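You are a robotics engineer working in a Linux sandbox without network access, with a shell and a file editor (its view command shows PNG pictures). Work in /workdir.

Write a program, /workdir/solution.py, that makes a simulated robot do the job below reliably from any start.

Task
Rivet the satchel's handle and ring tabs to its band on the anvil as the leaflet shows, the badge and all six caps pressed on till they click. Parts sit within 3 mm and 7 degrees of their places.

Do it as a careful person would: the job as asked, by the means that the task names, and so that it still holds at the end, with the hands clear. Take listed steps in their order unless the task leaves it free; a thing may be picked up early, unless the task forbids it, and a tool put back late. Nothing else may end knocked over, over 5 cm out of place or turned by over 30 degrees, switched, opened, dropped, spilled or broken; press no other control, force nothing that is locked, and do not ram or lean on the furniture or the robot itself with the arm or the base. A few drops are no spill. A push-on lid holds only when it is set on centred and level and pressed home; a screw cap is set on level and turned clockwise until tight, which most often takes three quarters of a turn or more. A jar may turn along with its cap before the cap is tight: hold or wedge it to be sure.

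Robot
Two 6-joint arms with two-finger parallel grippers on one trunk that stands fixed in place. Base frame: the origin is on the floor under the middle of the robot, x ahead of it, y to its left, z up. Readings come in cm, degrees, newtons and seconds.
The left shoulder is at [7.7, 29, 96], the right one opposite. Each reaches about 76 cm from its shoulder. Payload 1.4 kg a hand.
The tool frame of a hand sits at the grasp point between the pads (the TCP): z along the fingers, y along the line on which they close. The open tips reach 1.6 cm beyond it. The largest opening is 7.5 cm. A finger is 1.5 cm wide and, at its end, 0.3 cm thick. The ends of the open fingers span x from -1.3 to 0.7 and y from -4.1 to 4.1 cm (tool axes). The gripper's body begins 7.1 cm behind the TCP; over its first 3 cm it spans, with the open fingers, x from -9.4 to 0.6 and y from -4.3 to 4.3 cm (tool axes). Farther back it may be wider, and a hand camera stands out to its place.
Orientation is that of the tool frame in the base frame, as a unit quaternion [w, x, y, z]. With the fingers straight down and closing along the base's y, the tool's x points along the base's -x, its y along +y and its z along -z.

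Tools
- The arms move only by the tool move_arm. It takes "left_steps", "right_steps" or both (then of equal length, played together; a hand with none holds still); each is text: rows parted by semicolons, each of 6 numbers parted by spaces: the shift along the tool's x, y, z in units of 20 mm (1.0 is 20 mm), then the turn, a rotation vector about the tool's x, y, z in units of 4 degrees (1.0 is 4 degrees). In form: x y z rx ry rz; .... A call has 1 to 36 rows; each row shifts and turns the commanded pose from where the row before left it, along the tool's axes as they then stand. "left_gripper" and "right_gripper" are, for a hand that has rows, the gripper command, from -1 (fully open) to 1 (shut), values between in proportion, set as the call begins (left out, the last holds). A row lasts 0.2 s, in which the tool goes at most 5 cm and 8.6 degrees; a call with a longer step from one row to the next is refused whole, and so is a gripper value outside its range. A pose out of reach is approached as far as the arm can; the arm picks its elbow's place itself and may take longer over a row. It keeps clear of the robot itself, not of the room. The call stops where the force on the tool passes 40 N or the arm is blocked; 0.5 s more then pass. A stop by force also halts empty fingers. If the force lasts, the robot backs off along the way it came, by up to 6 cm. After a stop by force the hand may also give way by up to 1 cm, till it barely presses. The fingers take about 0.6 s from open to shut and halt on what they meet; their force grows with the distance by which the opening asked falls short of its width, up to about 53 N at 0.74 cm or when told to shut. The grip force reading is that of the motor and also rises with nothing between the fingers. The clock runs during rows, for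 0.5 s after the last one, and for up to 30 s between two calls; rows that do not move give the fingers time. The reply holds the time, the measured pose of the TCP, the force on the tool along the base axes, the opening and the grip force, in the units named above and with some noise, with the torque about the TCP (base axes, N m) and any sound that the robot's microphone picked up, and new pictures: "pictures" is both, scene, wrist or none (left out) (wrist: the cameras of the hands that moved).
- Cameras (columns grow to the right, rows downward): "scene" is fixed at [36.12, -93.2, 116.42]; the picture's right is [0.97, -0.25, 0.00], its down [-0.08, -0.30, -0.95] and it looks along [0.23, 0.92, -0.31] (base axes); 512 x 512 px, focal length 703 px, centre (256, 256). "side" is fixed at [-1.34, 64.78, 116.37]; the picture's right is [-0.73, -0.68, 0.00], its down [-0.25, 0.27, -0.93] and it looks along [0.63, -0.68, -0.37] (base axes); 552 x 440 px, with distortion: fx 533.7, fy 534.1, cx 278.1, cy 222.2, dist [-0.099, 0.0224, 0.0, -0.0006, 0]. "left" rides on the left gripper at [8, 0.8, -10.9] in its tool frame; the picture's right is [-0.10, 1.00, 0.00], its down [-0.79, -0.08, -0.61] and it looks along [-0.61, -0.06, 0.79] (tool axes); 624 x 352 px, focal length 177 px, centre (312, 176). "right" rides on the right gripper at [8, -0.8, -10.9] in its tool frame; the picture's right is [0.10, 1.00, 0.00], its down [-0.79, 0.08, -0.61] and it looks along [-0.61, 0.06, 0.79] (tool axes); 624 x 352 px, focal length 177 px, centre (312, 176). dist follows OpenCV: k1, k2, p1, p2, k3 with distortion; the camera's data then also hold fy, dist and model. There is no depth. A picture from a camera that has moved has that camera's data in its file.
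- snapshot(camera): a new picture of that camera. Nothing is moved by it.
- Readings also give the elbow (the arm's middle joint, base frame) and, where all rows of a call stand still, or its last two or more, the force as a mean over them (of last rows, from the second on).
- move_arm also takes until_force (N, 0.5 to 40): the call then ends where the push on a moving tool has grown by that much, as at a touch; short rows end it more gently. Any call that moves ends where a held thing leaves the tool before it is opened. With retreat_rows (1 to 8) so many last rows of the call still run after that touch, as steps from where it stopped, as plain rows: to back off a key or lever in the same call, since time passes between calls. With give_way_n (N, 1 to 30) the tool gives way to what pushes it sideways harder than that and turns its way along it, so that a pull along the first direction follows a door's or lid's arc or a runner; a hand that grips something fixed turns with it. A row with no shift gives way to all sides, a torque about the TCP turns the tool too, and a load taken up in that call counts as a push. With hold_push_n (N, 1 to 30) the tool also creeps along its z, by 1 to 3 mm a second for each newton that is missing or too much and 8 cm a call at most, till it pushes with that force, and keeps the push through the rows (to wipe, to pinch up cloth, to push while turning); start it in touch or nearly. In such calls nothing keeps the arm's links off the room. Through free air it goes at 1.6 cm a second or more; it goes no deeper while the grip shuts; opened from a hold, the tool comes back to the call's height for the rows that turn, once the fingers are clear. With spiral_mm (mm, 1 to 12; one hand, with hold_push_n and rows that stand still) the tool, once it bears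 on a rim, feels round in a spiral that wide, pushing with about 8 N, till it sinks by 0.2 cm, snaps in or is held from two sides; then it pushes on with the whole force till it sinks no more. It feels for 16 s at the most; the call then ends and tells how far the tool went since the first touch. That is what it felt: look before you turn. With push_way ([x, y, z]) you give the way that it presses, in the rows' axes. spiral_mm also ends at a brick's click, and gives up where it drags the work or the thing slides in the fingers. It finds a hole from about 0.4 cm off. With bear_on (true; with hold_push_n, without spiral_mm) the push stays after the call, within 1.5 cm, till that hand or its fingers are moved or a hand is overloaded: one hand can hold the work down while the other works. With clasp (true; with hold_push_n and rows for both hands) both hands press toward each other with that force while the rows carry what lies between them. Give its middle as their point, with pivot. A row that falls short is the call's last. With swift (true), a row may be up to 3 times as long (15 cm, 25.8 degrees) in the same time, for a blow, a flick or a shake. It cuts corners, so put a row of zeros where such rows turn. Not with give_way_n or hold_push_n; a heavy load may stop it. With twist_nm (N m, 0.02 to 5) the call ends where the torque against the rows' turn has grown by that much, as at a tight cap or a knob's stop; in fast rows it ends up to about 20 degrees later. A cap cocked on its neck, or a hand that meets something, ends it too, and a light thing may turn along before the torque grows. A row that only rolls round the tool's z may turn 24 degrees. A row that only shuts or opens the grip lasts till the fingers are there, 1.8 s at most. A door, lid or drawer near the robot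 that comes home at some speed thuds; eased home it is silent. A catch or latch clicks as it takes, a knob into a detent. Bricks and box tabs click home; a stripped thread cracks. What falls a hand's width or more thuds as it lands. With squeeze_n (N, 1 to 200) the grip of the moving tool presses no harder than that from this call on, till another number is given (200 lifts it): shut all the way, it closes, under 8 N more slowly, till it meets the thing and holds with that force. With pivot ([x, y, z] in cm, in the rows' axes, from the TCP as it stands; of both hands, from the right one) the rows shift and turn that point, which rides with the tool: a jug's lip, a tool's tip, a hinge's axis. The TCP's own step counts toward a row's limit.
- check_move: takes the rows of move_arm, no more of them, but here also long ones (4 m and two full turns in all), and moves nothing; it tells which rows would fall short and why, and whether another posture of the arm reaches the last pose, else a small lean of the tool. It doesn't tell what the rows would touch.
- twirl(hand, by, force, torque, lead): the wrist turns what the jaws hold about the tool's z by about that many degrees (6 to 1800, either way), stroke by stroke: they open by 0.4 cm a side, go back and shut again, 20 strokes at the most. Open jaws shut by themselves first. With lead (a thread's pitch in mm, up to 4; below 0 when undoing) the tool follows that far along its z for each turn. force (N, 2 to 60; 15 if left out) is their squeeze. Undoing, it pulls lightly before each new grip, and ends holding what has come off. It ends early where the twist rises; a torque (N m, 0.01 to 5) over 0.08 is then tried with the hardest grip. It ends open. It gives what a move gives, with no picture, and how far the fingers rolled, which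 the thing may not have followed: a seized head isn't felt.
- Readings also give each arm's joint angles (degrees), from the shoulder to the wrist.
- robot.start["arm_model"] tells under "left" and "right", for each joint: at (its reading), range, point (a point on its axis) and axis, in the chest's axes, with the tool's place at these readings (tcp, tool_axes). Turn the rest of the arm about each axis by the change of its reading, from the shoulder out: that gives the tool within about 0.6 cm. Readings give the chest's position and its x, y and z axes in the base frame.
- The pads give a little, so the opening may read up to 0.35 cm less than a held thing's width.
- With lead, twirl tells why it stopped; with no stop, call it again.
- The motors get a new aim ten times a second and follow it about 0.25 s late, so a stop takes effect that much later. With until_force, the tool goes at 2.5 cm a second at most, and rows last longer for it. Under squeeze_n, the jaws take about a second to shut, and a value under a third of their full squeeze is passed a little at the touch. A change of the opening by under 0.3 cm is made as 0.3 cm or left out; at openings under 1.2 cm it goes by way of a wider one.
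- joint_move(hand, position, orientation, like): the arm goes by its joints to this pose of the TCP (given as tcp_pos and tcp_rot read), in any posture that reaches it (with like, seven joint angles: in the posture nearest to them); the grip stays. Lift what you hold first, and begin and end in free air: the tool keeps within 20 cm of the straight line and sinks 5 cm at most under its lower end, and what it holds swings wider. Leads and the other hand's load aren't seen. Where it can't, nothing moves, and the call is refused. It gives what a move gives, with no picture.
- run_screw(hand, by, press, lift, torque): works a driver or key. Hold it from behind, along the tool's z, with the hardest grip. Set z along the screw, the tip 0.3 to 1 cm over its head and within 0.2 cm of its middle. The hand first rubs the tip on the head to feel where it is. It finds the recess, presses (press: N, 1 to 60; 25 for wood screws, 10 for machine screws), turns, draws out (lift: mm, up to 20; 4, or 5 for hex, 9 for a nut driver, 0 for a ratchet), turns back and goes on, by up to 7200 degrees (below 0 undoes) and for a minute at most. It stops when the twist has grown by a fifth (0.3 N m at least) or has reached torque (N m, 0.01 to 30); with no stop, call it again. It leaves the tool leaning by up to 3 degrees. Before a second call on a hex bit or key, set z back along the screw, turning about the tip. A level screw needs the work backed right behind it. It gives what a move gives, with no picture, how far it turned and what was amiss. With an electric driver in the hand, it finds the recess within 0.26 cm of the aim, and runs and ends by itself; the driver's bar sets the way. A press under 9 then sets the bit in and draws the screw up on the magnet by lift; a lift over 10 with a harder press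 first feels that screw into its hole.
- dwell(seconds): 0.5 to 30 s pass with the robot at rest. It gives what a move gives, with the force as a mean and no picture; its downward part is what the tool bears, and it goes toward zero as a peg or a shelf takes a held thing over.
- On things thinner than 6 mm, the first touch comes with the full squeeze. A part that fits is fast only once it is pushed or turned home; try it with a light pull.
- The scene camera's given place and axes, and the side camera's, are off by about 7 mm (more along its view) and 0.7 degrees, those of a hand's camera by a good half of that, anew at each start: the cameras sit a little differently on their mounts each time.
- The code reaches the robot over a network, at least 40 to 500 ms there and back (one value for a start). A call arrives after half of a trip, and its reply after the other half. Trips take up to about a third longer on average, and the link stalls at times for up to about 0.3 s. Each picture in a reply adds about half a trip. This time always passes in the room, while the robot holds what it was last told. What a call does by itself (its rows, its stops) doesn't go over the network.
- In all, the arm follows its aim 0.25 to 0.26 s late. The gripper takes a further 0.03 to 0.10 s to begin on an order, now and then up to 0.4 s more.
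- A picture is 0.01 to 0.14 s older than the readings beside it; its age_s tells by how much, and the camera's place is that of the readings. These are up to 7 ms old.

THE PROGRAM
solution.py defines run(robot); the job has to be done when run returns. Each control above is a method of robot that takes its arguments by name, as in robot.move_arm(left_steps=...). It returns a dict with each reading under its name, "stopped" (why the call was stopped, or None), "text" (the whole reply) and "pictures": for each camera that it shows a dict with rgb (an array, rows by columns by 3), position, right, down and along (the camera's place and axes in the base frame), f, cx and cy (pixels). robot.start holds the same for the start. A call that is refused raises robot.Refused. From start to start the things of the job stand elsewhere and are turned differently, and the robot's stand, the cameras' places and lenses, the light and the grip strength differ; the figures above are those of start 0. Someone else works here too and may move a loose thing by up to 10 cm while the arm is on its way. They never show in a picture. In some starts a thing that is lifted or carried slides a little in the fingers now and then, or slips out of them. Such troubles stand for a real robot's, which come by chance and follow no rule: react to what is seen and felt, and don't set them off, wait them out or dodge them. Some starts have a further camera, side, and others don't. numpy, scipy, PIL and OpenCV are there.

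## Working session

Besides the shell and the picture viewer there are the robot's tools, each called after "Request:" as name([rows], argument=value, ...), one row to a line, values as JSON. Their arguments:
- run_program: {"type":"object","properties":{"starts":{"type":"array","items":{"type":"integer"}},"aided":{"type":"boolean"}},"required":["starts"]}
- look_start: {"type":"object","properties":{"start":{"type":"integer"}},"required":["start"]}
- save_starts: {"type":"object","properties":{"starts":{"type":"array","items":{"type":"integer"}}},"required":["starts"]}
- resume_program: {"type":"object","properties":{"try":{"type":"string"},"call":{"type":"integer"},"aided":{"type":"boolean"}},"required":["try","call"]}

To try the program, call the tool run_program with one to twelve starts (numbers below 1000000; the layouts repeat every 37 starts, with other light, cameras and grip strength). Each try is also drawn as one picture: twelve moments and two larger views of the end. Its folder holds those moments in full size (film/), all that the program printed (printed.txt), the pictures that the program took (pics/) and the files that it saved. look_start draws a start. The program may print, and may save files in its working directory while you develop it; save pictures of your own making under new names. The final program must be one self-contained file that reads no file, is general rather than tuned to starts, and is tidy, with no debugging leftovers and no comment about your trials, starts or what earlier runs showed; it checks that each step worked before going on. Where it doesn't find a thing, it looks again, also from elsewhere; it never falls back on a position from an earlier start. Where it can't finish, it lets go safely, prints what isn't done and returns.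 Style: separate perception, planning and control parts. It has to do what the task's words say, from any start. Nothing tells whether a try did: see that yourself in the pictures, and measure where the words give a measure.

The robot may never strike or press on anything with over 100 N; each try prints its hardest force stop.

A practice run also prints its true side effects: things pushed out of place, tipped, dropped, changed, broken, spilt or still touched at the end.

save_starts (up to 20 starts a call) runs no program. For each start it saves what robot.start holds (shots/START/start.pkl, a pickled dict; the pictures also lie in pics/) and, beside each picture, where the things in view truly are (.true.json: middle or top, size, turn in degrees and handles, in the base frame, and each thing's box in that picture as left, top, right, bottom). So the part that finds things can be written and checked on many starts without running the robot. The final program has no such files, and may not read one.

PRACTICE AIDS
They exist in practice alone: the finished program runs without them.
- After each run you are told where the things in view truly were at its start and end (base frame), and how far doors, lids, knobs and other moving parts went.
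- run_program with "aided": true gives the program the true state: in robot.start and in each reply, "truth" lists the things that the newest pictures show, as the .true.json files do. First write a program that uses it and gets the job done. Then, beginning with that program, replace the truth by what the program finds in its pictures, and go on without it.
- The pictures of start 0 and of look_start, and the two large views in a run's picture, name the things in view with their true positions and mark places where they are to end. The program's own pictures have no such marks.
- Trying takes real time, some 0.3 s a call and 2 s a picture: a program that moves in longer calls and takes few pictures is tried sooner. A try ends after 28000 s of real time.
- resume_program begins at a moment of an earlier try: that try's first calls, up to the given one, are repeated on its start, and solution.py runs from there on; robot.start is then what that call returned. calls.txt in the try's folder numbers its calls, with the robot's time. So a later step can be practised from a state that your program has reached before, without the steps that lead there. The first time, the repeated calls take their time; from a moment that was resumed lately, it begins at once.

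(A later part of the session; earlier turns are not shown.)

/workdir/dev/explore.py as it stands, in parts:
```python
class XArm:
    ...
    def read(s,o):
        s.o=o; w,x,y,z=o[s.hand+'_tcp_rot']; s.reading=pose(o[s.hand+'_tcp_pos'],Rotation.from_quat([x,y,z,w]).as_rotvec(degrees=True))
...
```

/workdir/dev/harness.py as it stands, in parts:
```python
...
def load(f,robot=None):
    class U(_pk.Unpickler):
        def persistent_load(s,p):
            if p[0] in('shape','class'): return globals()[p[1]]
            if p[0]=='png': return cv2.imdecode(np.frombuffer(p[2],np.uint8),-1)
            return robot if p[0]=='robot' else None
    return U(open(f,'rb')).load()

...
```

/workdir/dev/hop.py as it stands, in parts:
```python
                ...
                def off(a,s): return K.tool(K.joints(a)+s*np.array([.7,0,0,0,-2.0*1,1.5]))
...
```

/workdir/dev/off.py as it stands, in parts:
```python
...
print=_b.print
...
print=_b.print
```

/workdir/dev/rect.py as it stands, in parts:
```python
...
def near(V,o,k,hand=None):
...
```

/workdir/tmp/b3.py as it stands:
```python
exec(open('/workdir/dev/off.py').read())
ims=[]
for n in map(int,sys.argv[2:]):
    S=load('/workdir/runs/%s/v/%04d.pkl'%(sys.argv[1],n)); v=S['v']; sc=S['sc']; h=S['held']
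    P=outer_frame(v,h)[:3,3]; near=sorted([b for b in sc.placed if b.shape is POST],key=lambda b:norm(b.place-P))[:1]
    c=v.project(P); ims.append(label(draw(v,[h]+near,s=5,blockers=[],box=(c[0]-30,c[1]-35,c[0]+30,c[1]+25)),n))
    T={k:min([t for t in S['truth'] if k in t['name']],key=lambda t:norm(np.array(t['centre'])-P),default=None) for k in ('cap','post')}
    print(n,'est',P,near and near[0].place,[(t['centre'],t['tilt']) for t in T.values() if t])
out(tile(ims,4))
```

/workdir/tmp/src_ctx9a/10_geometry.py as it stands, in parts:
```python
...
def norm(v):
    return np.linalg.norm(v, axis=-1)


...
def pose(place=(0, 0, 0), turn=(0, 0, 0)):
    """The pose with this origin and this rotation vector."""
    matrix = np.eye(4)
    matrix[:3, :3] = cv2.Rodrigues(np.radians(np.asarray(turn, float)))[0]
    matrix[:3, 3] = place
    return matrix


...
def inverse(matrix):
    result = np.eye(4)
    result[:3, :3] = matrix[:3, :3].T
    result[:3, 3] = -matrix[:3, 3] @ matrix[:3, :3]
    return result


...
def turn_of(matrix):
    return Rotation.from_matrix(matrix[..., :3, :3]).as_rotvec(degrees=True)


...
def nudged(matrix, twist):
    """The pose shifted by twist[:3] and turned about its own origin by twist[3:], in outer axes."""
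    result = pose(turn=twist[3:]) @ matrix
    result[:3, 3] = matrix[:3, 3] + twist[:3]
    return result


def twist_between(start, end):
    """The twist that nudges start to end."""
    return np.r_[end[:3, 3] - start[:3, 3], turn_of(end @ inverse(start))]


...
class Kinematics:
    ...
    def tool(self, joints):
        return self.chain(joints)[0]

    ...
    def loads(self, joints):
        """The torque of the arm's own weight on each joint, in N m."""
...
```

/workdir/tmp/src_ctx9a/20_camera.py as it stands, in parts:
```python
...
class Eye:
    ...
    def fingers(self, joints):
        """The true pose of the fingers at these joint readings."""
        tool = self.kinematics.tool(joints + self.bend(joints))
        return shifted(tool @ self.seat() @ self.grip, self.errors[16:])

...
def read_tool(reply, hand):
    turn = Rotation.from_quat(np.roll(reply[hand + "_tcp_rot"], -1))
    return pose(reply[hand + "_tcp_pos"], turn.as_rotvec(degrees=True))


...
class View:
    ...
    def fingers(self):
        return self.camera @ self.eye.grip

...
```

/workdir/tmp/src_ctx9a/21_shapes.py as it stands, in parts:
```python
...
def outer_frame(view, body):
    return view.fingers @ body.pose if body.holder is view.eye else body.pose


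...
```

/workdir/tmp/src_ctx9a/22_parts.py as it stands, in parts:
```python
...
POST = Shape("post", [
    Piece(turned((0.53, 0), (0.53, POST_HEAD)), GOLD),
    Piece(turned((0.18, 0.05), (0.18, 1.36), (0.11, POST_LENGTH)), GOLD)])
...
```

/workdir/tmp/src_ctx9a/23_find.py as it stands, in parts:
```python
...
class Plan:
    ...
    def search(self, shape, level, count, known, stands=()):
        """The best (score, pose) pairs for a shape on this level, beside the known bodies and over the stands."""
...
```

```bash
cd /workdir && grep -n "PLAN\|TROUBLE\|STEP DONE\|DABS\|SNAP" runs/042_start9/dev.txt | tail -34
```

```text
418:  DABS ring tab left 2
420:STEP DONE the ring tab at 12.1 cm from the anvil's middle call 568 real 4315
421:PLAN ring tab at -12.1 cm  ring tab [58.  -1.3 74. ]->[47.  -2.8 77.1] right cost 1.1 tilt 35->35 az 31->0 at [1.6 0.1 1.8]
431:  DABS ring tab right 1
433:STEP DONE the ring tab at -12.1 cm from the anvil's middle call 592 real 4386
434:PLAN handle at 0.0 cm from handle [55.6 14.2 74. ]->[47.   9.3 77.1] left cost 0.6 tilt 21->21 az -88->-90 at [-0.3 -0.1  3.6]
444:  DABS handle left 1
446:STEP DONE the handle at 0.0 cm from the anvil's middle call 623 real 4485
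447:PLAN cap at 12.1 cm from t cap [40.4 17.1 74. ]->[46.9 21.4 77.6] left cost 1.6 tilt 0->0 az -120->-90 at [-0.1 -0.2  0.1]
496:  DABS cap left 21
500:  SNAPHELD cap True 25 tilt 0 r 42 w 1.09 [-0.05 -0.06 -0.08  0.16 -0.01 -0.08]
502:STEP DONE the cap at 12.1 cm from the anvil's middle call 674 real 4772
503:PLAN cap at 9.6 cm from th cap [31.2 12.5 74. ]->[46.9 18.9 77.6] left cost 1.6 tilt 5->5 az -75->-90 at [ 0.1 -0.3  0.2]
516:  DABS cap left 1
519:  SNAPHELD cap True 20 tilt 5 r 42 w 1.1 [-0.04  0.05 -0.11  0.16  0.16 -0.01]
521:STEP DONE the cap at 9.6 cm from the anvil's middle call 698 real 4864
522:PLAN cap at 7.5 cm from th cap [53.4 -5.7 74. ]->[46.9 16.8 77.6] left cost 3.2 tilt 35->35 az -45->75 at [ 0.2 -0.2  0.5]
558:TROUBLE the cap does not go into its place call 734
562:PLAN cap at 7.5 cm from th cap [60.4  2.9 74. ]->[46.9 16.8 77.6] left cost 3.6 tilt 45->45 az -60->-60 at [ 0.1 -0.2  0.6]
577:  DABS cap left 2
583:  SNAPHELD cap True 33 tilt 47 r 42 w 1.08 [ 0.05  0.19 -0.12  0.21 -0.25  0.37]
585:STEP DONE the cap at 7.5 cm from the anvil's middle call 784 real 5345
586:PLAN cap at -7.5 cm from t cap [54.4 -6.8 74. ]->[47.   1.8 77.6] right cost 2.0 tilt 25->25 az 30->45 at [0.3 0.2 0.4]
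603:  DABS cap right 3
606:  SNAPHELD cap True 20 tilt 26 r 52 w 1.09 [-0.05  0.   -0.11  0.39  0.02  0.05]
608:STEP DONE the cap at -7.5 cm from the anvil's middle call 814 real 5543
609:PLAN cap at -9.6 cm from t cap [61.1 -9.4 74. ]->[47.  -0.3 77.6] right cost 2.6 tilt 35->35 az 15->90 at [0.3 0.1 0.5]
628:  DABS cap right 9
631:  SNAPHELD cap True 20 tilt 35 r 50 w 1.12 [-0.09  0.01 -0.08  0.07  0.18  0.23]
633:STEP DONE the cap at -9.6 cm from the anvil's middle call 848 real 5685
634:PLAN cap at -12.1 cm from  cap [51.2 16.7 74. ]->[47.  -2.8 77.6] left cost 8.2 tilt 0->0 az -0->75 at [0.3 0.  0.1]
649:  DABS cap left 2
652:  SNAPHELD cap True 20 tilt 0 r 52 w 1.12 [-0.14 -0.03 -0.09  0.09  0.06  0.27]
654:STEP DONE the cap at -12.1 cm from the anvil's middle call 874 real 5776
```

```bash
cd /workdir && sed -n '447,500p' runs/042_start9/dev.txt | cut -c1-170; echo; sed -n '522,558p' runs/042_start9/dev.txt | cut -c1-170
```

```text
PLAN cap at 12.1 cm from t cap [40.4 17.1 74. ]->[46.9 21.4 77.6] left cost 1.6 tilt 0->0 az -120->-90 at [-0.1 -0.2  0.1]
  gold 0.96 cap [40.4 17.1 74. ] t0 0.96
 seen q 1.00 [ 0.02  0.01 -0.   -0.    0.    0.  ] [1.0] T [41.0, 16.7, 74.5] y-15 t0
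 at grasp q 1.00 err [-0.03 -0.05  0.01  0.02  0.15 -0.22] [-0.86  0.16  0.19]
 shut w 1.12 of 1.14 []
  in hand [1.0] [ 0.02 -0.    0.   -0.    0.06  0.  ] w 1.12 T-est [ 0.62 -0.42  0.09] t0/0
  in hand [1.0] [ 0.01 -0.01 -0.01 -0.04  0.08  0.  ] w 1.12 T-est [ 0.65 -0.52  0.06] t0/0
  in hand [0.75] [-0.05 -0.01 -0.01 -0.04  0.18  0.  ] w 1.12 T-est [ 0.66 -0.39  0.08] t0/0
  in hand [0.64, 0.12, 0.0, 0.33] [-0.07 -0.01 -0.02 -0.06  0.19  0.  ] w 1.12 T-est [ 0.65 -0.4   0.11] t0/0
   dab [ 0.03 -0.03 -0.09] seen [ 0.14  0.02 -0.06  0.17 -0.09  0.63] h 77.93 [-0.8 -0.2  3.5]
   levelled [0.   0.03 0.04] T-est [ 0.65 -0.42  0.05] t0/0
  in hand [0.64, 0.68, 0.62, 0.6] [ 0.04 -0.    0.01 -0.01 -0.06  0.  ] w 1.12 T-est [ 0.61 -0.5   0.09] t0/0
   dab [ 0.17  0.03 -0.01] seen [ 0.23  0.13 -0.04  0.21 -0.01  0.5 ] h 77.99 [-1.1 -0.6  4.9]
  in hand [0.5, 0.89, 0.5, 0.82] [ 0.32 -0.   -0.4  -0.01  0.04  0.  ] w 1.12 T-est [ 0.61 -0.76 -0.31] t0/0
   dab [ 0.1   0.11 -0.03] seen [ 0.16  0.47  0.35  0.27 -0.37  0.53] h 78.38 [ 0.3 -0.   4.9]
  in hand [0.67, 0.36, 0.33, 0.43] [0.02 0.01 0.   0.05 0.05 0.  ] w 1.12 T-est [ 0.66 -0.79 -0.35] t1/0
  in hand [0.88] [-0.    0.01  0.    0.05 -0.01 -0.  ] w 1.12 T-est [ 0.62 -0.71 -0.3 ] t1/0
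   dab [ 0.1  -0.09  0.32] seen [ 0.18 -0.07  0.35 -0.11 -0.37  0.5 ] h 78.37 [0.7 0.2 5.7]
   levelled [-0.01 -0.18 -0.28] T-est [ 0.63 -0.53  0.04] t1/0
  in hand [0.64, 0.62, 0.62, 0.58] [-0.03  0.01 -0.01  0.05  0.19 -0.  ] w 1.12 T-est [ 0.65 -0.57  0.01] t1/0
   dab [-0.15 -0.25  0.03] seen [-0.1  -0.34  0.03 -0.    0.27  0.1 ] h 78.05 [-0.5 -0.3  4.1]
  in hand [0.55, 0.12, 0.54, 0.69] [-0.04  0.01 -0.01  0.04  0.2   0.  ] w 1.12 T-est [ 0.67 -0.48  0.01] t1/0
   dab [ 0.08 -0.26  0.05] seen [ 0.16 -0.23  0.03 -0.12 -0.13  0.14] h 78.05 [-0.3 -0.1  5.2]
  in hand [0.5, 0.54, 0.69, 0.12] [-0.07  0.   -0.01  0.02  0.11  0.  ] w 1.12 T-est [ 0.61 -0.44  0.02] t1/0
   dab [ 0.   -0.12  0.05] seen [ 0.08 -0.13  0.03 -0.21 -0.12  0.15] h 78.03 [-0.8 -0.2  4.4]
  in hand [0.5, 0.0, 0.5, 0.44] [ 0.06 -0.01  0.01 -0.02 -0.08 -0.  ] w 1.12 T-est [ 0.63 -0.62 -0.02] t1/0
   dab [ 0.12 -0.03  0.04] seen [ 0.18  0.13 -0.03 -0.44 -0.29  0.41] h 78.02 [ 0.1 -0.   5.7]
  in hand [0.75] [ 0.07 -0.    0.01  0.   -0.13  0.  ] w 1.12 T-est [ 0.6  -0.62 -0.06] t1/0
   dab [0.14 0.25 0.04] seen [ 0.25  0.31  0.   -0.3  -0.26  0.6 ] h 78.05 [-0.   0.2  5.8]
  in hand [0.55, 0.6, 0.44, 0.36] [-0.03 -0.   -0.01 -0.01  0.2   0.  ] w 1.12 T-est [ 0.61 -0.56 -0.06] t1/0
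   dab [0.05 0.19 0.01] seen [ 0.1   0.01  0.01  0.   -0.22  0.5 ] h 78.02 [ 0.5 -0.2  5.2]
  in hand [0.4, 0.46, 0.52, 0.56] [ 0.06  0.    0.01  0.03  0.01 -0.  ] w 1.12 T-est [ 0.6  -0.61  0.03] t1/0
   dab [ 0.03 -0.04  0.06] seen [ 0.11  0.03  0.02 -0.32 -0.22  0.49] h 78.04 [-0.6  0.1  5. ]
  in hand [0.5, 0.58, 0.0, 0.54] [-0.01 -0.   -0.01 -0.    0.09  0.  ] w 1.12 T-est [ 0.62 -0.57 -0.07] t0/0
   dab [0.07 0.1  0.05] seen [ 0.14  0.14  0.01  0.21 -0.33  0.55] h 78.04 [ 0.4 -0.6  5.3]
  in hand [0.78] [-0.05  0.   -0.02  0.01  0.2  -0.  ] w 1.12 T-est [ 0.67 -0.56 -0.01] t1/0
  in hand [0.67, 0.75, 0.62, 0.75] [-0.03 -0.   -0.01 -0.03  0.03 -0.  ] w 1.12 T-est [ 0.59 -0.57  0.02] t1/0
   dab [ 0.   -0.18  0.06] seen [ 0.11 -0.11  0.03 -0.25 -0.2   0.25] h 78.06 [ 0.1 -0.2  6. ]
   levelled [-0.   -0.04 -0.05] T-est [ 0.6  -0.53  0.08] t1/0
  in hand [0.64, 0.62, 0.0, 0.0] [ 0.05  0.    0.    0.05  0.05 -0.  ] w 1.12 T-est [ 0.67 -0.56  0.09] t0/0
   dab [ 0.06 -0.04 -0.02] seen [ 0.16  0.1  -0.05  0.02 -0.25  0.6 ] h 77.98 [ 0.2 -0.   5. ]
  in hand [0.5, 0.0, 0.0, 0.0] [-0.01  0.01  0.    0.05  0.02 -0.  ] w 1.12 T-est [ 0.61 -0.48  0.1 ] t0/0
   dab [-0.01  0.23 -0.02] seen [ 0.08  0.21 -0.05  0.07 -0.06  0.56] h 77.98 [-0.8 -0.3  4.1]
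  in hand [0.64, 0.62, 0.65, 0.67] [ 0.08  0.    0.01  0.03 -0.03 -0.  ] w 1.12 T-est [ 0.64 -0.55  0.01] t0/0
   dab [ 0.04  0.18 -0.01] seen [ 0.1   0.28 -0.06  0.11 -0.15  0.45] h 77.99 [ 0.8 -0.5  4.9]
  in hand [0.6, 0.0, 0.68, 0.6] [ 0.02  0.   -0.    0.04  0.11 -0.  ] w 1.12 T-est [ 0.67 -0.54  0.1 ] t0/0
   dab [ 0.1   0.05 -0.01] seen [ 0.18  0.02 -0.05  0.21 -0.34  0.48] h 78.00 [ 0.6 -0.3  4.3]
  in hand [0.0, 0.0, 0.25, 0.0] [0. 0. 0. 0. 0. 0.] w 1.12 T-est [ 0.64 -0.48  0.04] t0/0
   dab [-0.04  0.21 -0.36] seen [ 0.    0.23 -0.4   0.01  0.08  0.62] h 77.64 [-0.8  0.2  2.4]
  DABS cap left 21
   press 20 [ 0.02  0.09 -0.02] [-0.05 -0.3   3.46] []
    HEARD heard: snap call 665
   press 25 [-0.05 -0.06 -0.08] [-0.36 -0.2   1.58] ['heard: snap']
  SNAPHELD cap True 25 tilt 0 r 42 w 1.09 [-0.05 -0.06 -0.08  0.16 -0.01 -0.08]

PLAN cap at 7.5 cm from th cap [53.4 -5.7 74. ]->[46.9 16.8 77.6] left cost 3.2 tilt 35->35 az -45->75 at [ 0.2 -0.2  0.5]
  gold 0.95 cap [52.8 -5.  74.6] t90 0.99
 seen q 1.00 [-0.07  0.1  -0.01 -0.   -0.    0.  ] [1.0] T [53.7, -6.0, 74.5] y3 t0
 at grasp q 1.00 err [ 0.09 -0.05  0.06 -0.01 -0.31 -0.17] [ 1.19 -0.57  0.3 ]
 shut w 1.14 of 1.14 []
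  in hand [0.62, 0.62, 0.62, 0.62] [ 0.04  0.    0.01 -0.   -0.01  0.  ] w 1.14 T-est [ 0.5  -0.45  0.09] t0/0
  in hand [1.0] [-0.02  0.01  0.01  0.08  0.76  0.  ] w 1.14 T-est [ 0.63 -0.41  0.09] t3/1
  in hand [1.0] [ 0.   -0.    0.   -0.04  0.21  0.  ] w 1.14 T-est [ 0.65 -0.41  0.11] t2/0
  in hand [0.38, 0.5, 0.75, 0.25] [ 0.47  0.01 -0.71  0.02  0.01  0.  ] w 1.14 T-est [ 0.88  0.45 -0.14] t2/0
   dab [-0.    0.04 -0.16] seen [-0.17 -0.8   0.18  0.23 -0.19  0.66] h 78.27 [0.2 0.2 3.2]
  in hand [1.0] [-0.   -0.01 -0.    0.   -0.02  0.  ] w 1.14 T-est [ 0.87  0.47 -0.17] t3/0
  in hand [0.89] [ 0.03 -0.01  0.01 -0.04 -0.12 -0.  ] w 1.14 T-est [ 0.86  0.52 -0.2 ] t3/0
   dab [-0.12 -0.06 -0.25] seen [-0.1  -0.18 -0.26 -0.64  0.25  0.6 ] h 77.86 [ 0.4 -0.4  3.8]
   levelled [-0.08 -0.24  0.11] T-est [ 0.94  0.77 -0.43] t3/0
  in hand [0.75] [ 0.07 -0.01  0.02 -0.01  0.31  0.  ] w 1.14 T-est [ 0.95  0.76 -0.34] t3/1
   dab [ 0.12 -0.27  0.15] seen [ 0.15 -0.4   0.08 -1.21 -0.42  0.33] h 78.23 [ 0.2 -1.4  3.7]
  in hand [0.71] [0.1  0.02 0.04 0.1  0.17 0.  ] w 1.14 T-est [ 0.92  0.77 -0.3 ] t3/0
   dab [ 0.02 -0.02  0.76] seen [-0.01 -0.1   0.75 -0.46 -0.49  0.38] h 78.87 [-1.5  0.   5.7]
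  in hand [0.62, 0.75, 0.83, 0.69] [ 0.1   0.    0.04 -0.04  0.59 -0.  ] w 1.14 T-est [ 0.95  0.72 -0.28] t3/1
   dab [0.21 0.12 0.72] seen [ 0.28  0.06  0.73 -0.86 -0.54  0.56] h 78.83 [-1.  -0.3  5. ]
  in hand [0.67, 0.79, 0.72, 0.79] [ 0.07  0.01  0.03  0.02  0.3  -0.  ] w 1.14 T-est [ 0.9   0.64 -0.29] t1/0
   dab [-0.03  0.27  0.82] seen [-0.04  0.16  0.83  0.21 -0.47  0.26] h 78.91 [-1.4 -0.4  6.2]
  in hand [0.48, 0.86, 0.79, 0.68] [-0.6   0.    1.01  0.01  0.47 -0.  ] w 1.14 T-est [ 0.56 -0.38  0.09] t1/0
   dab [0.19 0.21 0.81] seen [ 0.5   1.27  0.35 -0.41 -0.54  0.75] h 78.38 [-0.1 -1.   7. ]
  in hand [0.38, 0.78, 0.5, 0.5] [ 0.65 -0.   -1.01 -0.03  0.06 -0.  ] w 1.14 T-est [ 0.9   0.53 -0.31] t1/0
  in hand [0.25, 0.0, 0.0, 0.0] [ 0.   -0.   -0.   -0.05 -0.   -0.  ] w 1.14 T-est [ 0.93  0.8  -0.35] t1/0
   dab [-0.05 -0.54 -0.19] seen [-0.08 -0.74 -0.11 -0.56 -0.19  0.17] h 77.94 [-0.7  0.5  3.7]
   levelled [-0.04 -0.14  0.06] T-est [ 0.97  0.93 -0.48] t1/0
  in hand [0.89] [ 0.12 -0.02  0.02 -0.02 -0.25 -0.  ] w 1.14 T-est [ 1.01  1.   -0.42] t2/1
   dab [ 0.03 -0.63  0.01] seen [-0.03 -0.98 -0.04 -0.89 -0.48  0.  ] h 78.09 [-0.8 -0.4  2.8]
  in hand [1.0] [ 0.1  -0.01  0.03 -0.11  0.4  -0.  ] w 1.14 T-est [ 0.99  1.   -0.47] t1/1
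  in hand [0.0, 0.0, 0.0, 0.0] [0. 0. 0. 0. 0. 0.] w 1.14 T-est [ 0.97  0.9  -0.48] t2/1
   dab [ 0.39 -0.11 -0.1 ] seen [ 0.48 -0.07  0.03 -0.54 -1.12  1.  ] h 78.05 [ 0.5 -1.   4.1]
   levelled [ 0.01  0.02 -0.01] T-est [ 0.96  0.89 -0.47] t2/1
  in hand [0.0, 0.0, 0.0, 0.0] [0. 0. 0. 0. 0. 0.] w 1.14 T-est [ 1.08  0.9  -0.47] t2/2
   dab [ 0.73 -0.16  0.01] seen [ 0.84 -0.24  0.01 -0.81 -2.22  0.56] h 78.05 [ 1.  -1.2  3.3]
TROUBLE the cap does not go into its place call 734
```

```bash
cd /workdir && ls runs/042_start9/v | sed 's/.pkl//' | awk '$1>620 && $1<676' | tr '\n' ' '; python3 tmp/b3.py 042_start9 633 636 638 639 640 643 645 647 649 655 660 663
```

```text
0623 0625 0627 0631 0633 0636 0638 0639 0640 0643 0645 0646 0647 0648 0649 0650 0651 0652 0653 0656 0658 0659 0660 0661 0662 0663 0669 0672 0674 633 est [47.06 21.21 80.77] [47.06 21.57 76.4 ] [([47.7, 20.7, 81.3], 0), ([47.6, 21.1, 77.2], 0)]
636 est [47.64 21.55 78.74] [47.06 21.57 76.4 ] [([48.3, 21.1, 79.3], 0), ([47.6, 21.1, 77.2], 0)]
638 est [47.65 21.52 77.92] [47.06 21.57 76.4 ] [([48.3, 21.1, 78.5], 0), ([47.6, 21.1, 77.2], 0)]
639 est [47.3  21.66 77.96] [47.06 21.57 76.4 ] [([47.9, 21.2, 78.5], 0), ([47.5, 21.2, 77.2], 1)]
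640 est [47.2  21.78 77.94] [47.06 21.57 76.4 ] [([47.8, 21.3, 78.5], 0), ([47.5, 21.1, 77.1], 0)]
643 est [47.33 21.68 78.38] [47.06 21.57 76.4 ] [([48.0, 20.9, 78.5], 1), ([47.5, 21.1, 77.2], 2)]
645 est [47.68 21.43 78.34] [47.06 21.57 76.4 ] [([48.3, 20.7, 78.5], 1), ([47.6, 21.1, 77.2], 0)]
647 est [47.13 21.39 78.02] [47.06 21.57 76.4 ] [([47.8, 20.9, 78.5], 1), ([47.6, 21.2, 77.1], 1)]
649 est [47.29 21.69 77.99] [47.06 21.57 76.4 ] [([47.9, 21.2, 78.4], 1), ([47.6, 21.2, 77.1], 1)]Traceback (most recent call last):
  File "/workdir/tmp/b3.py", line 4, in <module>
    S=load('/workdir/runs/%s/v/%04d.pkl'%(sys.argv[1],n)); v=S['v']; sc=S['sc']; h=S['held']
  File "<string>", line 40, in load
FileNotFoundError: [Errno 2] No such file or directory: '/workdir/runs/042_start9/v/0655.pkl'
```

```bash
cd /workdir && cat > tmp/t.py <<'E'
exec(open('/workdir/dev/off.py').read())
for n in (636,638,639,640,645,646,647,648,649,650,651,652,653,658,659,660,661,662,663):
    S=load('/workdir/runs/042_start9/v/%04d.pkl'%n); v=S['v']; sc=S['sc']; h=S['held']
    F0=v.eye.fingers(v.joints); F1=v.eye.fingers(v.joints+v.slack)
    P=outer_frame(v,h)[:3,3]; near=sorted([b for b in sc.placed if b.shape is POST],key=lambda b:norm(b.place-P))[0]
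    T={k:min([t for t in S['truth'] if k in t['name']],key=lambda t:norm(np.array(t['centre'])-P),default=None) for k in ('cap','post')}
    print(n,'slack',v.slack,twist_between(F0,F1)[:3],twist_between(F1,v.fingers)[:3],'cap-post',(P-near.place)[:2],np.array(T['cap']['centre'])[:2]-T['post']['centre'][:2], h.pose[:3,3], near.place)
E
python3 tmp/t.py; python3 tmp/b3.py 042_start9 633 636 638 639 640 645 647 649 651 660 662 663 >/dev/null
```

```text
636 slack [ 0.01  0.04  0.02 -0.03 -0.03  0.02] [-0.01 -0.01 -0.04] [-0. -0.  0.] cap-post [ 0.57 -0.02] [0.7 0. ] [ 0.26 -0.01  1.72] [47.06 21.57 76.4 ]
638 slack [-0.04 -0.   -0.03 -0.03  0.02  0.01] [0.04 0.03 0.02] [ 0. -0.  0.] cap-post [ 0.59 -0.05] [0.7 0. ] [ 0.2  -0.01  1.71] [47.06 21.57 76.4 ]
639 slack [-0.03  0.03  0.   -0.04  0.    0.  ] [ 0.01  0.02 -0.02] [ 0. -0.  0.] cap-post [0.23 0.09] [0.4 0. ] [ 0.21 -0.01  1.65] [47.06 21.57 76.4 ]
640 slack [-0.04  0.01 -0.01 -0.02 -0.    0.03] [ 0.02  0.03 -0.  ] [ 0. -0.  0.] cap-post [0.14 0.21] [0.3 0.2] [ 0.26 -0.01  1.65] [47.06 21.57 76.4 ]
645 slack [-0.1   0.01 -0.   -0.01  0.04  0.  ] [ 0.02  0.08 -0.  ] [0. 0. 0.] cap-post [ 0.62 -0.14] [ 0.7 -0.4] [ 0.55 -0.    1.25] [47.06 21.57 76.4 ]
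646 slack [ 0.01 -0.    0.    0.01 -0.01  0.02] [-0.01 -0.01 -0.  ] [-0.  0. -0.] cap-post [-0.02 -0.27] [ 0.1 -0.5] [ 0.35 -0.02  1.6 ] [47.06 21.57 76.4 ]
647 slack [-0.05  0.   -0.01 -0.01  0.02  0.01] [0.02 0.04 0.  ] [ 0. -0.  0.] cap-post [ 0.06 -0.18] [ 0.2 -0.3] [ 0.32 -0.01  1.59] [47.06 21.57 76.4 ]
648 slack [-0.04  0.01  0.01 -0.    0.01  0.02] [-0.    0.04 -0.01] [-0.  0.  0.] cap-post [ 0.13 -0.2 ] [ 0.2 -0.3] [ 0.31 -0.01  1.59] [47.06 21.57 76.4 ]
649 slack [-0.08  0.01  0.01 -0.    0.03  0.01] [ 0.01  0.07 -0.01] [-0.  0.  0.] cap-post [0.22 0.12] [0.3 0. ] [ 0.28 -0.02  1.59] [47.06 21.57 76.4 ]
650 slack [-0.08  0.02  0.   -0.01  0.03  0.02] [ 0.01  0.06 -0.01] [0. 0. 0.] cap-post [0.14 0.24] [0.2 0.1] [ 0.41 -0.03  1.61] [47.06 21.57 76.4 ]
651 slack [ 0.06  0.   -0.    0.   -0.02  0.01] [-0.01 -0.05 -0.  ] [-0. -0.  0.] cap-post [0.23 0.08] [ 0.3 -0.2] [ 0.42 -0.02  1.62] [47.06 21.57 76.4 ]
652 slack [ 0.05 -0.   -0.03 -0.01 -0.02  0.02] [ 0.01 -0.05  0.01] [ 0. -0.  0.] cap-post [0.03 0.06] [ 0.1 -0.1] [ 0.32 -0.02  1.59] [47.06 21.57 76.4 ]
653 slack [-0.04  0.01 -0.01 -0.01  0.03  0.  ] [0.02 0.04 0.  ] [0. 0. 0.] cap-post [0.12 0.07] [ 0.2 -0.1] [ 0.41 -0.02  1.61] [47.06 21.57 76.4 ]
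658 slack [-0.   -0.01 -0.01  0.01  0.01  0.01] [0.   0.   0.01] [ 0.  0. -0.] cap-post [ 0.55 -0.22] [ 0.6 -0.4] [ 0.3  -0.02  1.59] [47.06 21.57 76.4 ]
659 slack [-0.08  0.01 -0.01 -0.02  0.02  0.02] [ 0.02  0.06 -0.  ] [ 0. -0.  0.] cap-post [0.26 0.14] [0.5 0. ] [ 0.28 -0.02  1.66] [47.06 21.57 76.4 ]
660 slack [-0.03  0.01 -0.02 -0.03 -0.    0.01] [ 0.02  0.01 -0.  ] [ 0. -0.  0.] cap-post [-0.07  0.27] [0.1 0.2] [ 0.33 -0.02  1.67] [47.06 21.57 76.4 ]
661 slack [ 0.01  0.01 -0.01 -0.02 -0.    0.  ] [ 0.01 -0.01 -0.01] [ 0. -0.  0.] cap-post [0.21 0.09] [0.4 0. ] [ 0.28 -0.02  1.66] [47.06 21.57 76.4 ]
662 slack [ 0.03  0.01 -0.01 -0.02 -0.02  0.01] [ 0.   -0.03 -0.01] [ 0. -0.  0.] cap-post [0.17 0.22] [0.3 0.1] [ 0.36 -0.02  1.67] [47.06 21.57 76.4 ]
663 slack [-0.    0.01 -0.01 -0.02  0.01  0.  ] [ 0.01  0.   -0.01] [ 0. -0.  0.] cap-post [-0.1   0.13] [0.  0.1] [ 0.31 -0.02  1.66] [47.06 21.57 76.4 ]
```

View /workdir/tmp/a.png

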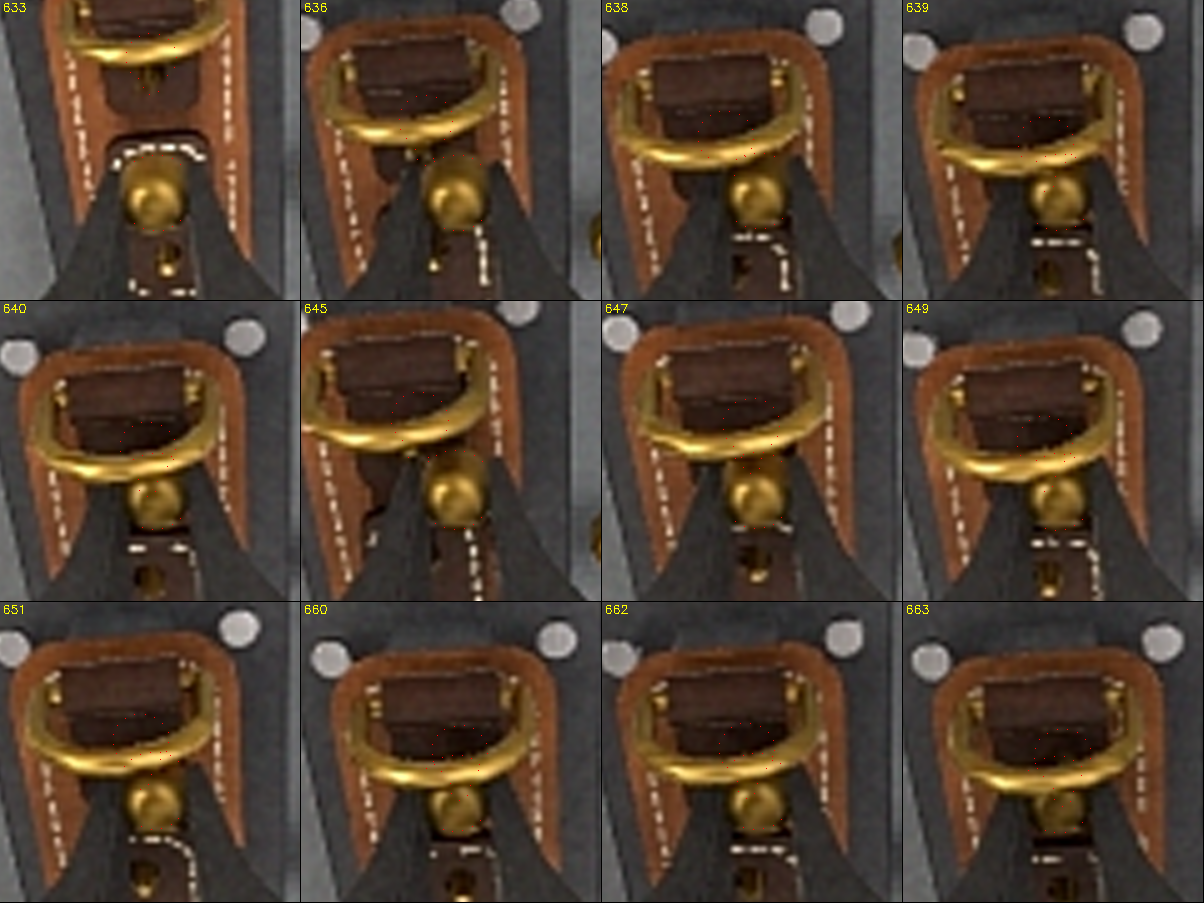

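```bash
cd /workdir && cat > tmp/t.py <<'E'
exec(open('/workdir/dev/off.py').read())
import re
for run,ns in (('042_start9',(636,638,639,640,659,660,661,662,663)),('042_start16',None),('042_start4',None),('042_start0',None)):
    txt=open('/workdir/runs/%s/log.txt'%run).read().split('## ')
    R={int(t.split()[0]):t for t in txt[1:]}
    if ns is None: ns=[int(f[:4]) for f in sorted(os.listdir('/workdir/runs/%s/v'%run))][30::25]
    for n in ns:
        S=load('/workdir/runs/%s/v/%04d.pkl'%(run,n)); v=S['v']; h=v.eye.hand
        g=lambda k: json.loads(re.search(h+'_'+k+r': (\[.*?\])',R[n])[1])
        T=read_tool({h+'_tcp_pos':g('tcp_pos'),h+'_tcp_rot':g('tcp_rot')},h)
        F=v.eye.kinematics.tool(v.joints-v.eye.lash)
        D=inverse(T)@F
        print(run,n,h,twist_between(T,F),'tool frame',D[:3,3],turn_of(D),v.eye.lash[0])
E
python3 tmp/t.py; python3 - <<'E'
import pickle
s=pickle.load(open('/workdir/shots/9/start.pkl','rb'))
print({k:v for k,v in s.items() if 'tcp' in k}); p=s['pictures']['left']; print({k:v for k,v in p.items() if k!='rgb'})
E
```

```text
042_start9 636 left [ 0.09  0.03 -0.03  0.21 -0.03  0.02] tool frame [0.04 0.09 0.03] [-0.02  0.21 -0.02] 0.11
042_start9 638 left [ 0.06  0.02 -0.03  0.17 -0.04 -0.06] tool frame [0.03 0.06 0.03] [-0.03  0.17  0.06] 0.11
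042_start9 639 left [ 0.06  0.04 -0.02  0.19 -0.08 -0.01] tool frame [0.04 0.06 0.02] [-0.07  0.2   0.01] 0.11
042_start9 640 left [ 0.05  0.06 -0.04  0.18 -0.1   0.01] tool frame [0.07 0.04 0.04] [-0.09  0.18 -0.01] 0.06078515747892865
042_start9 659 left [ 0.07  0.03 -0.03  0.07  0.02  0.03] tool frame [0.03 0.07 0.03] [ 0.02  0.07 -0.03] 0.11
042_start9 660 left [ 0.07  0.04 -0.04  0.1  -0.01  0.02] tool frame [0.04 0.07 0.04] [-0.01  0.1  -0.02] 0.006066661105069926
042_start9 661 left [ 0.07  0.04 -0.04  0.25 -0.03  0.01] tool frame [0.05 0.07 0.04] [-0.02  0.26 -0.01] -0.01226785113733797
042_start9 662 left [ 0.07  0.06 -0.06  0.17  0.01 -0.03] tool frame [0.07 0.07 0.05] [0.02 0.16 0.03] -0.01834378705874329
042_start9 663 left [ 0.05  0.03 -0.04  0.11 -0.08  0.  ] tool frame [0.03 0.05 0.04] [-0.08  0.12 -0.  ] -0.11
042_start16 89 left [-0.05 -0.03 -0.    0.01  0.02  0.08] tool frame [ 0.05 -0.03 -0.  ] [-0.02  0.02 -0.07] -0.004151179898098434
042_start16 142 right [-0.   -0.16  0.02  0.18 -0.05 -0.01] tool frame [ 0.04  0.08 -0.13] [ 0.07 -0.12 -0.11] 0.11
042_start16 200 right [ 0.03  0.03  0.01  0.   -0.07  0.02] tool frame [-0.04  0.01 -0.02] [ 0.04 -0.06 -0.01] -0.11
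042_start16 254 left [0.   0.17 0.02 0.27 0.05 0.07] tool frame [ 0.08 -0.15 -0.02] [ 0.27  0.08 -0.04] -0.11
042_start16 301 left [-0.03  0.16 -0.06  0.19  0.03  0.  ] tool frame [ 0.11 -0.11 -0.08] [ 0.07  0.15 -0.1 ] 0.11
042_start16 373 left [-0.1   0.1   0.02  0.24  0.19 -0.02] tool frame [ 0.09 -0.1  -0.01] [0.2  0.22 0.06] -0.06594694946779356
042_start16 416 left [-0.1   0.14  0.01  0.1   0.07  0.03] tool frame [ 0.13 -0.11 -0.02] [ 0.07  0.1  -0.03] 0.11
042_start16 454 left [-0.07  0.11  0.    0.11  0.19  0.11] tool frame [ 0.11 -0.08  0.  ] [ 0.2   0.1  -0.09] -0.03435739313609787
042_start16 504 left [-0.07  0.14 -0.08  0.16  0.09 -0.04] tool frame [ 0.12 -0.11 -0.06] [ 0.11  0.13 -0.08] 0.11
042_start16 580 left [ 0.    0.17 -0.06  0.22  0.04 -0.16] tool frame [ 0.12 -0.12 -0.05] [ 0.26  0.11 -0.02] 0.11
042_start16 619 left [-0.08  0.1   0.    0.14  0.08  0.03] tool frame [ 0.12 -0.06 -0.  ] [ 0.05  0.16 -0.02] 0.031355504144773505
042_start16 679 right [-0.06 -0.03  0.04  0.13 -0.13 -0.02] tool frame [ 0.05  0.03 -0.06] [ 0.02 -0.19  0.02] -0.11
042_start16 718 right [-0.    0.01  0.05 -0.01  0.06 -0.07] tool frame [-0.01  0.   -0.05] [0.06 0.04 0.05] 0.11
042_start16 763 right [-0.07 -0.02  0.02 -0.03 -0.14 -0.11] tool frame [ 0.05  0.04 -0.04] [ 0.15 -0.07  0.06] 0.03558019488732356
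042_start16 841 left [-0.06 -0.03 -0.02  0.03 -0.01 -0.07] tool frame [ 0.06 -0.03 -0.03] [ 0.03 -0.01  0.07] 0.11
042_start16 913 left [ 0.   -0.05 -0.03  0.14 -0.03 -0.03] tool frame [ 0.04 -0.05 -0.01] [-0.02 -0.1   0.11] -0.11
042_start4 93 left [-0.06  0.08  0.02  0.14  0.01 -0.06] tool frame [ 0.   -0.09 -0.04] [ 0.09  0.11 -0.04] -0.11
042_start4 175 left [ 0.02  0.06 -0.02 -0.05  0.01  0.1 ] tool frame [-0.07 -0.    0.02] [ 0.01  0.05 -0.1 ] 0.01246081149724887
042_start4 224 right [-0.02 -0.05 -0.01 -0.02 -0.04 -0.07] tool frame [ 0.04 -0.03 -0.  ] [ 0.06 -0.03  0.05] 0.11
042_start4 281 right [ 0.01 -0.04  0.01  0.05 -0.09 -0.01] tool frame [-0.02 -0.04 -0.01] [-0.07 -0.08 -0.  ] 0.11
042_start4 334 right [-0.04 -0.14 -0.06 -0.04 -0.03 -0.09] tool frame [ 0.12 -0.03 -0.09] [0.1  0.02 0.01] 0.11
042_start4 390 right [ 0.02 -0.02 -0.01  0.06 -0.03 -0.08] tool frame [-0.02 -0.02  0.02] [-0.05 -0.04  0.09] 0.013647297565491101
042_start4 443 right [ 0.02 -0.13 -0.04  0.02 -0.05 -0.06] tool frame [ 0.1  -0.01 -0.09] [ 0.08 -0.02 -0.01] -0.11
042_start4 495 right [ 0.01 -0.1  -0.02  0.05  0.01 -0.01] tool frame [ 0.1  -0.01 -0.01] [-0.01 -0.05  0.02] 0.015698107752214696
042_start4 523 right [ 0.02 -0.09 -0.02  0.04  0.02  0.02] tool frame [ 0.1  -0.02 -0.  ] [-0.02 -0.04 -0.02] 0.022100084336951653
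042_start4 554 right [ 0.01 -0.06 -0.02 -0.02 -0.04 -0.01] tool frame [ 0.06 -0.01  0.01] [0.04 0.03 0.  ] 0.11
042_start4 599 right [ 0.02 -0.09  0.   -0.04 -0.01 -0.03] tool frame [ 0.09 -0.01 -0.03] [0.02 0.04 0.03] 0.11
042_start4 630 right [ 0.02 -0.1  -0.04  0.11 -0.01 -0.03] tool frame [ 0.1  -0.02  0.01] [ 0.02 -0.11  0.02] 0.11
042_start4 676 right [ 0.04 -0.08 -0.02  0.01  0.03 -0.03] tool frame [ 0.08 -0.04  0.  ] [-0.03 -0.01  0.04] 0.11
042_start4 702 right [ 0.04 -0.08  0.01 -0.1  -0.01  0.05] tool frame [ 0.08 -0.04 -0.03] [-0.    0.1  -0.05] 0.11
042_start4 735 right [ 0.02 -0.09 -0.01  0.01  0.06  0.04] tool frame [ 0.09 -0.01 -0.02] [-0.06 -0.01 -0.02] -0.11
042_start4 777 right [ 0.01 -0.09 -0.03  0.05 -0.06 -0.05] tool frame [ 0.1  -0.01  0.  ] [ 0.07 -0.05  0.03] 0.027590108609139463
042_start4 805 right [ 0.01 -0.1   0.01 -0.04  0.04 -0.15] tool frame [ 0.09 -0.01 -0.03] [0.   0.03 0.16] 0.07405505938474732
042_start4 836 right [-0.01 -0.06 -0.01  0.02  0.03 -0.05] tool frame [ 0.06  0.01 -0.01] [-0.02 -0.02  0.05] 0.09740876871190451
042_start4 877 right [ 0.02 -0.12 -0.03  0.   -0.03 -0.01] tool frame [ 0.12 -0.02  0.  ] [ 0.04 -0.    0.  ] -0.11
042_start0 97 right [-0.06  0.06 -0.01  0.02 -0.03  0.09] tool frame [ 0.06  0.04 -0.04] [-0.08 -0.02 -0.05] -0.11
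042_start0 163 right [ 0.05  0.05 -0.03 -0.09  0.09  0.01] tool frame [-0.02 -0.07  0.04] [-0.12  0.04 -0.01] -0.11
042_start0 204 right [ 0.04 -0.01 -0.03 -0.12  0.12  0.07] tool frame [ 0.02 -0.05  0.02] [-0.1   0.15  0.01] -0.012397887375717787
042_start0 244 right [-0.02  0.01 -0.03 -0.    0.01 -0.03] tool frame [0.03 0.02 0.01] [0.02 0.01 0.02] -0.11
042_start0 302 left [ 0.02  0.03  0.02  0.01 -0.15  0.08] tool frame [-0.01  0.04 -0.01] [-0.12 -0.12  0.01] 0.11
042_start0 383 right [ 0.06  0.05 -0.05 -0.11  0.11  0.01] tool frame [ 0.03 -0.08  0.03] [-0.12  0.    0.1 ] 0.11
042_start0 456 right [ 0.04 -0.02 -0.01  0.04  0.07  0.05] tool frame [-0.01 -0.04  0.02] [-0.09  0.04 -0.01] 0.0577697338534513
042_start0 513 left [-0.04  0.    0.   -0.01  0.03 -0.  ] tool frame [ 0.03  0.01 -0.02] [0.   0.03 0.  ] -0.11
042_start0 574 left [ 0.02  0.03  0.06 -0.01 -0.01 -0.04] tool frame [-0.04  0.04 -0.05] [ 0.02 -0.01  0.03] 0.026712149050673872
042_start0 634 left [-0.04 -0.    0.03  0.02 -0.18 -0.06] tool frame [ 0.02 -0.01 -0.04] [ 0.01 -0.18  0.06] -0.0993510847677932
042_start0 687 left [-0.04  0.05  0.02 -0.02 -0.08 -0.01] tool frame [ 0.01  0.02 -0.06] [-0.01 -0.08  0.02] 0.11
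042_start0 764 right [-0.03  0.05 -0.01  0.06 -0.    0.13] tool frame [ 0.03  0.04 -0.03] [-0.14  0.02 -0.01] -0.11
042_start0 828 right [ 0.04  0.03 -0.05 -0.03  0.08  0.04] tool frame [ 0.03 -0.04  0.04] [-0.07  0.03  0.06] -0.11
042_start0 880 right [-0.05  0.05 -0.02  0.04 -0.01  0.12] tool frame [ 0.05  0.04 -0.04] [-0.12  0.   -0.03] -0.11
{'left_tcp_pos': [31.77, 23.3, 96.26], 'left_tcp_rot': [-0.003, 0.0, 1.0, -0.002], 'right_tcp_pos': [29.55, -40.79, 96.06], 'right_tcp_rot': [0.0, 0.001, 1.0, -0.005]}
{'position': array([ 23.85,  24.1 , 107.22]), 'right': array([ 0.0974,  0.9953, -0.004 ]), 'down': array([ 0.7895, -0.0748,  0.6093]), 'along': array([ 0.6061, -0.0625, -0.7929]), 'f': 176.9, 'cx': 312.0, 'cy': 176.0, 'age_s': 0.048}
```

```bash
cd /workdir && cat > tmp/t.py <<'E'
exec(open('/workdir/dev/off.py').read())
import re
from scipy.optimize import least_squares
np.set_printoptions(precision=3)
for run in ('042_start16','042_start4','042_start9'):
    txt=open('/workdir/runs/%s/log.txt'%run).read().split('## ')
    R={int(t.split()[0]):t for t in txt[1:]}
    ns=[int(f[:4]) for f in sorted(os.listdir('/workdir/runs/%s/v'%run))][::3]
    D={'left':[],'right':[]}; K={}
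    for n in ns:
        S=load('/workdir/runs/%s/v/%04d.pkl'%(run,n)); v=S['v']; h=v.eye.hand; K[h]=v.eye
        g=lambda k: json.loads(re.search(h+'_'+k+r': (\[.*?\])',R[n])[1])
        T=read_tool({h+'_tcp_pos':g('tcp_pos'),h+'_tcp_rot':g('tcp_rot')},h)
        C=v.eye.kinematics.tool(v.joints-v.eye.lash)@v.eye.read_mount
        J=np.array(g('joint angles'))
        D[h].append((T,C,J))
    for h in D:
        M=K[h].read_mount; kin=K[h].kinematics
        def res(p):
            o=[]
            for T,C,J in D[h]:
                P=nudged(T@M@pose(p[:3],p[3:6]),p[6:12]); o.append(twist_between(P,C))
            return np.ravel(o)
        def res2(p):
            o=[]
            for T,C,J in D[h]:
                P=nudged(T,p[6:12])@M@pose(p[:3],p[3:6]); o.append(twist_between(P,C))
            return np.ravel(o)
        for f in (res,res2):
            s=least_squares(f,np.zeros(12),diff_step=None); print(run,h,len(D[h]),s.x[6:],'rms',s.fun.reshape(-1,6).std(0))
        J=np.array([d[2] for d in D[h]])[:,[0,1,3,4,5,6]]
        for name,Ts in (('tool',[d[0] for d in D[h]]),('cam',[d[1]@inverse(M@pose(s.x[:3],s.x[3:6])) for d in D[h]])):
            E=np.array([twist_between(kin.tool(j),T) for j,T in zip(J,Ts)]); print('   vs joints',name,E.mean(0),E.std(0))
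E
python3 tmp/t.py
```

```text
042_start16 left 96 [ 0.002  0.049 -0.041  0.145 -0.023  0.029] rms [0.019 0.018 0.017 0.048 0.045 0.047]
042_start16 left 96 [ 0.005  0.066 -0.041  0.142 -0.021  0.03 ] rms [0.02  0.02  0.02  0.048 0.045 0.047]
   vs joints tool [-0.009  0.02  -0.013 -0.005  0.009  0.004] [0.026 0.025 0.024 0.055 0.061 0.056]
   vs joints cam [-0.004  0.086 -0.054  0.138 -0.014  0.033] [0.026 0.026 0.03  0.038 0.043 0.035]
042_start16 right 40 [ 0.007 -0.066 -0.076  0.145 -0.009  0.025] rms [0.016 0.019 0.019 0.048 0.043 0.045]
042_start16 right 40 [ 0.007 -0.052 -0.074  0.142 -0.01   0.025] rms [0.016 0.02  0.021 0.048 0.043 0.045]
   vs joints tool [-0.003  0.019 -0.008 -0.01  -0.012 -0.007] [0.027 0.029 0.027 0.065 0.059 0.072]
   vs joints cam [ 0.004 -0.031 -0.083  0.133 -0.021  0.018] [0.025 0.029 0.033 0.043 0.039 0.044]
042_start4 left 28 [-0.026  0.036 -0.041 -0.025 -0.048 -0.082] rms [0.018 0.014 0.02  0.044 0.042 0.043]
042_start4 left 28 [-0.024  0.034 -0.04  -0.024 -0.047 -0.08 ] rms [0.019 0.014 0.019 0.044 0.042 0.043]
   vs joints tool [ 0.001 -0.001  0.011  0.011  0.003 -0.001] [0.028 0.027 0.034 0.044 0.064 0.066]
   vs joints cam [-0.022  0.034 -0.029 -0.014 -0.044 -0.081] [0.028 0.024 0.031 0.04  0.053 0.042]
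042_start4 right 140 [ 0.042 -0.039 -0.074 -0.016 -0.033 -0.036] rms [0.018 0.017 0.016 0.048 0.043 0.045]
042_start4 right 140 [ 0.047 -0.041 -0.076 -0.015 -0.033 -0.037] rms [0.018 0.017 0.016 0.048 0.043 0.045]
   vs joints tool [-0.002 -0.004 -0.002 -0.008  0.008 -0.005] [0.024 0.025 0.027 0.058 0.064 0.062]
   vs joints cam [ 0.045 -0.045 -0.078 -0.024 -0.024 -0.042] [0.024 0.025 0.028 0.035 0.046 0.039]
042_start9 left 91 [ 0.033 -0.02  -0.026  0.025 -0.05  -0.012] rms [0.018 0.016 0.017 0.047 0.038 0.042]
042_start9 left 91 [ 0.038 -0.018 -0.026  0.023 -0.049 -0.011] rms [0.019 0.016 0.018 0.047 0.038 0.042]
   vs joints tool [-0.001  0.01  -0.026  0.002 -0.001  0.   ] [0.025 0.026 0.026 0.058 0.056 0.061]
   vs joints cam [ 0.037 -0.007 -0.052  0.026 -0.051 -0.01 ] [0.027 0.025 0.028 0.035 0.047 0.037]
042_start9 right 32 [-0.045  0.018 -0.069  0.044 -0.056  0.01 ] rms [0.015 0.021 0.02  0.041 0.042 0.047]
042_start9 right 32 [-0.041  0.021 -0.067  0.043 -0.056  0.009] rms [0.015 0.021 0.02  0.041 0.042 0.047]
   vs joints tool [ 0.003  0.011 -0.011 -0.    -0.009 -0.009] [0.024 0.028 0.033 0.054 0.063 0.069]
   vs joints cam [-0.04   0.033 -0.077  0.043 -0.066  0.   ] [0.022 0.026 0.035 0.037 0.047 0.035]
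```

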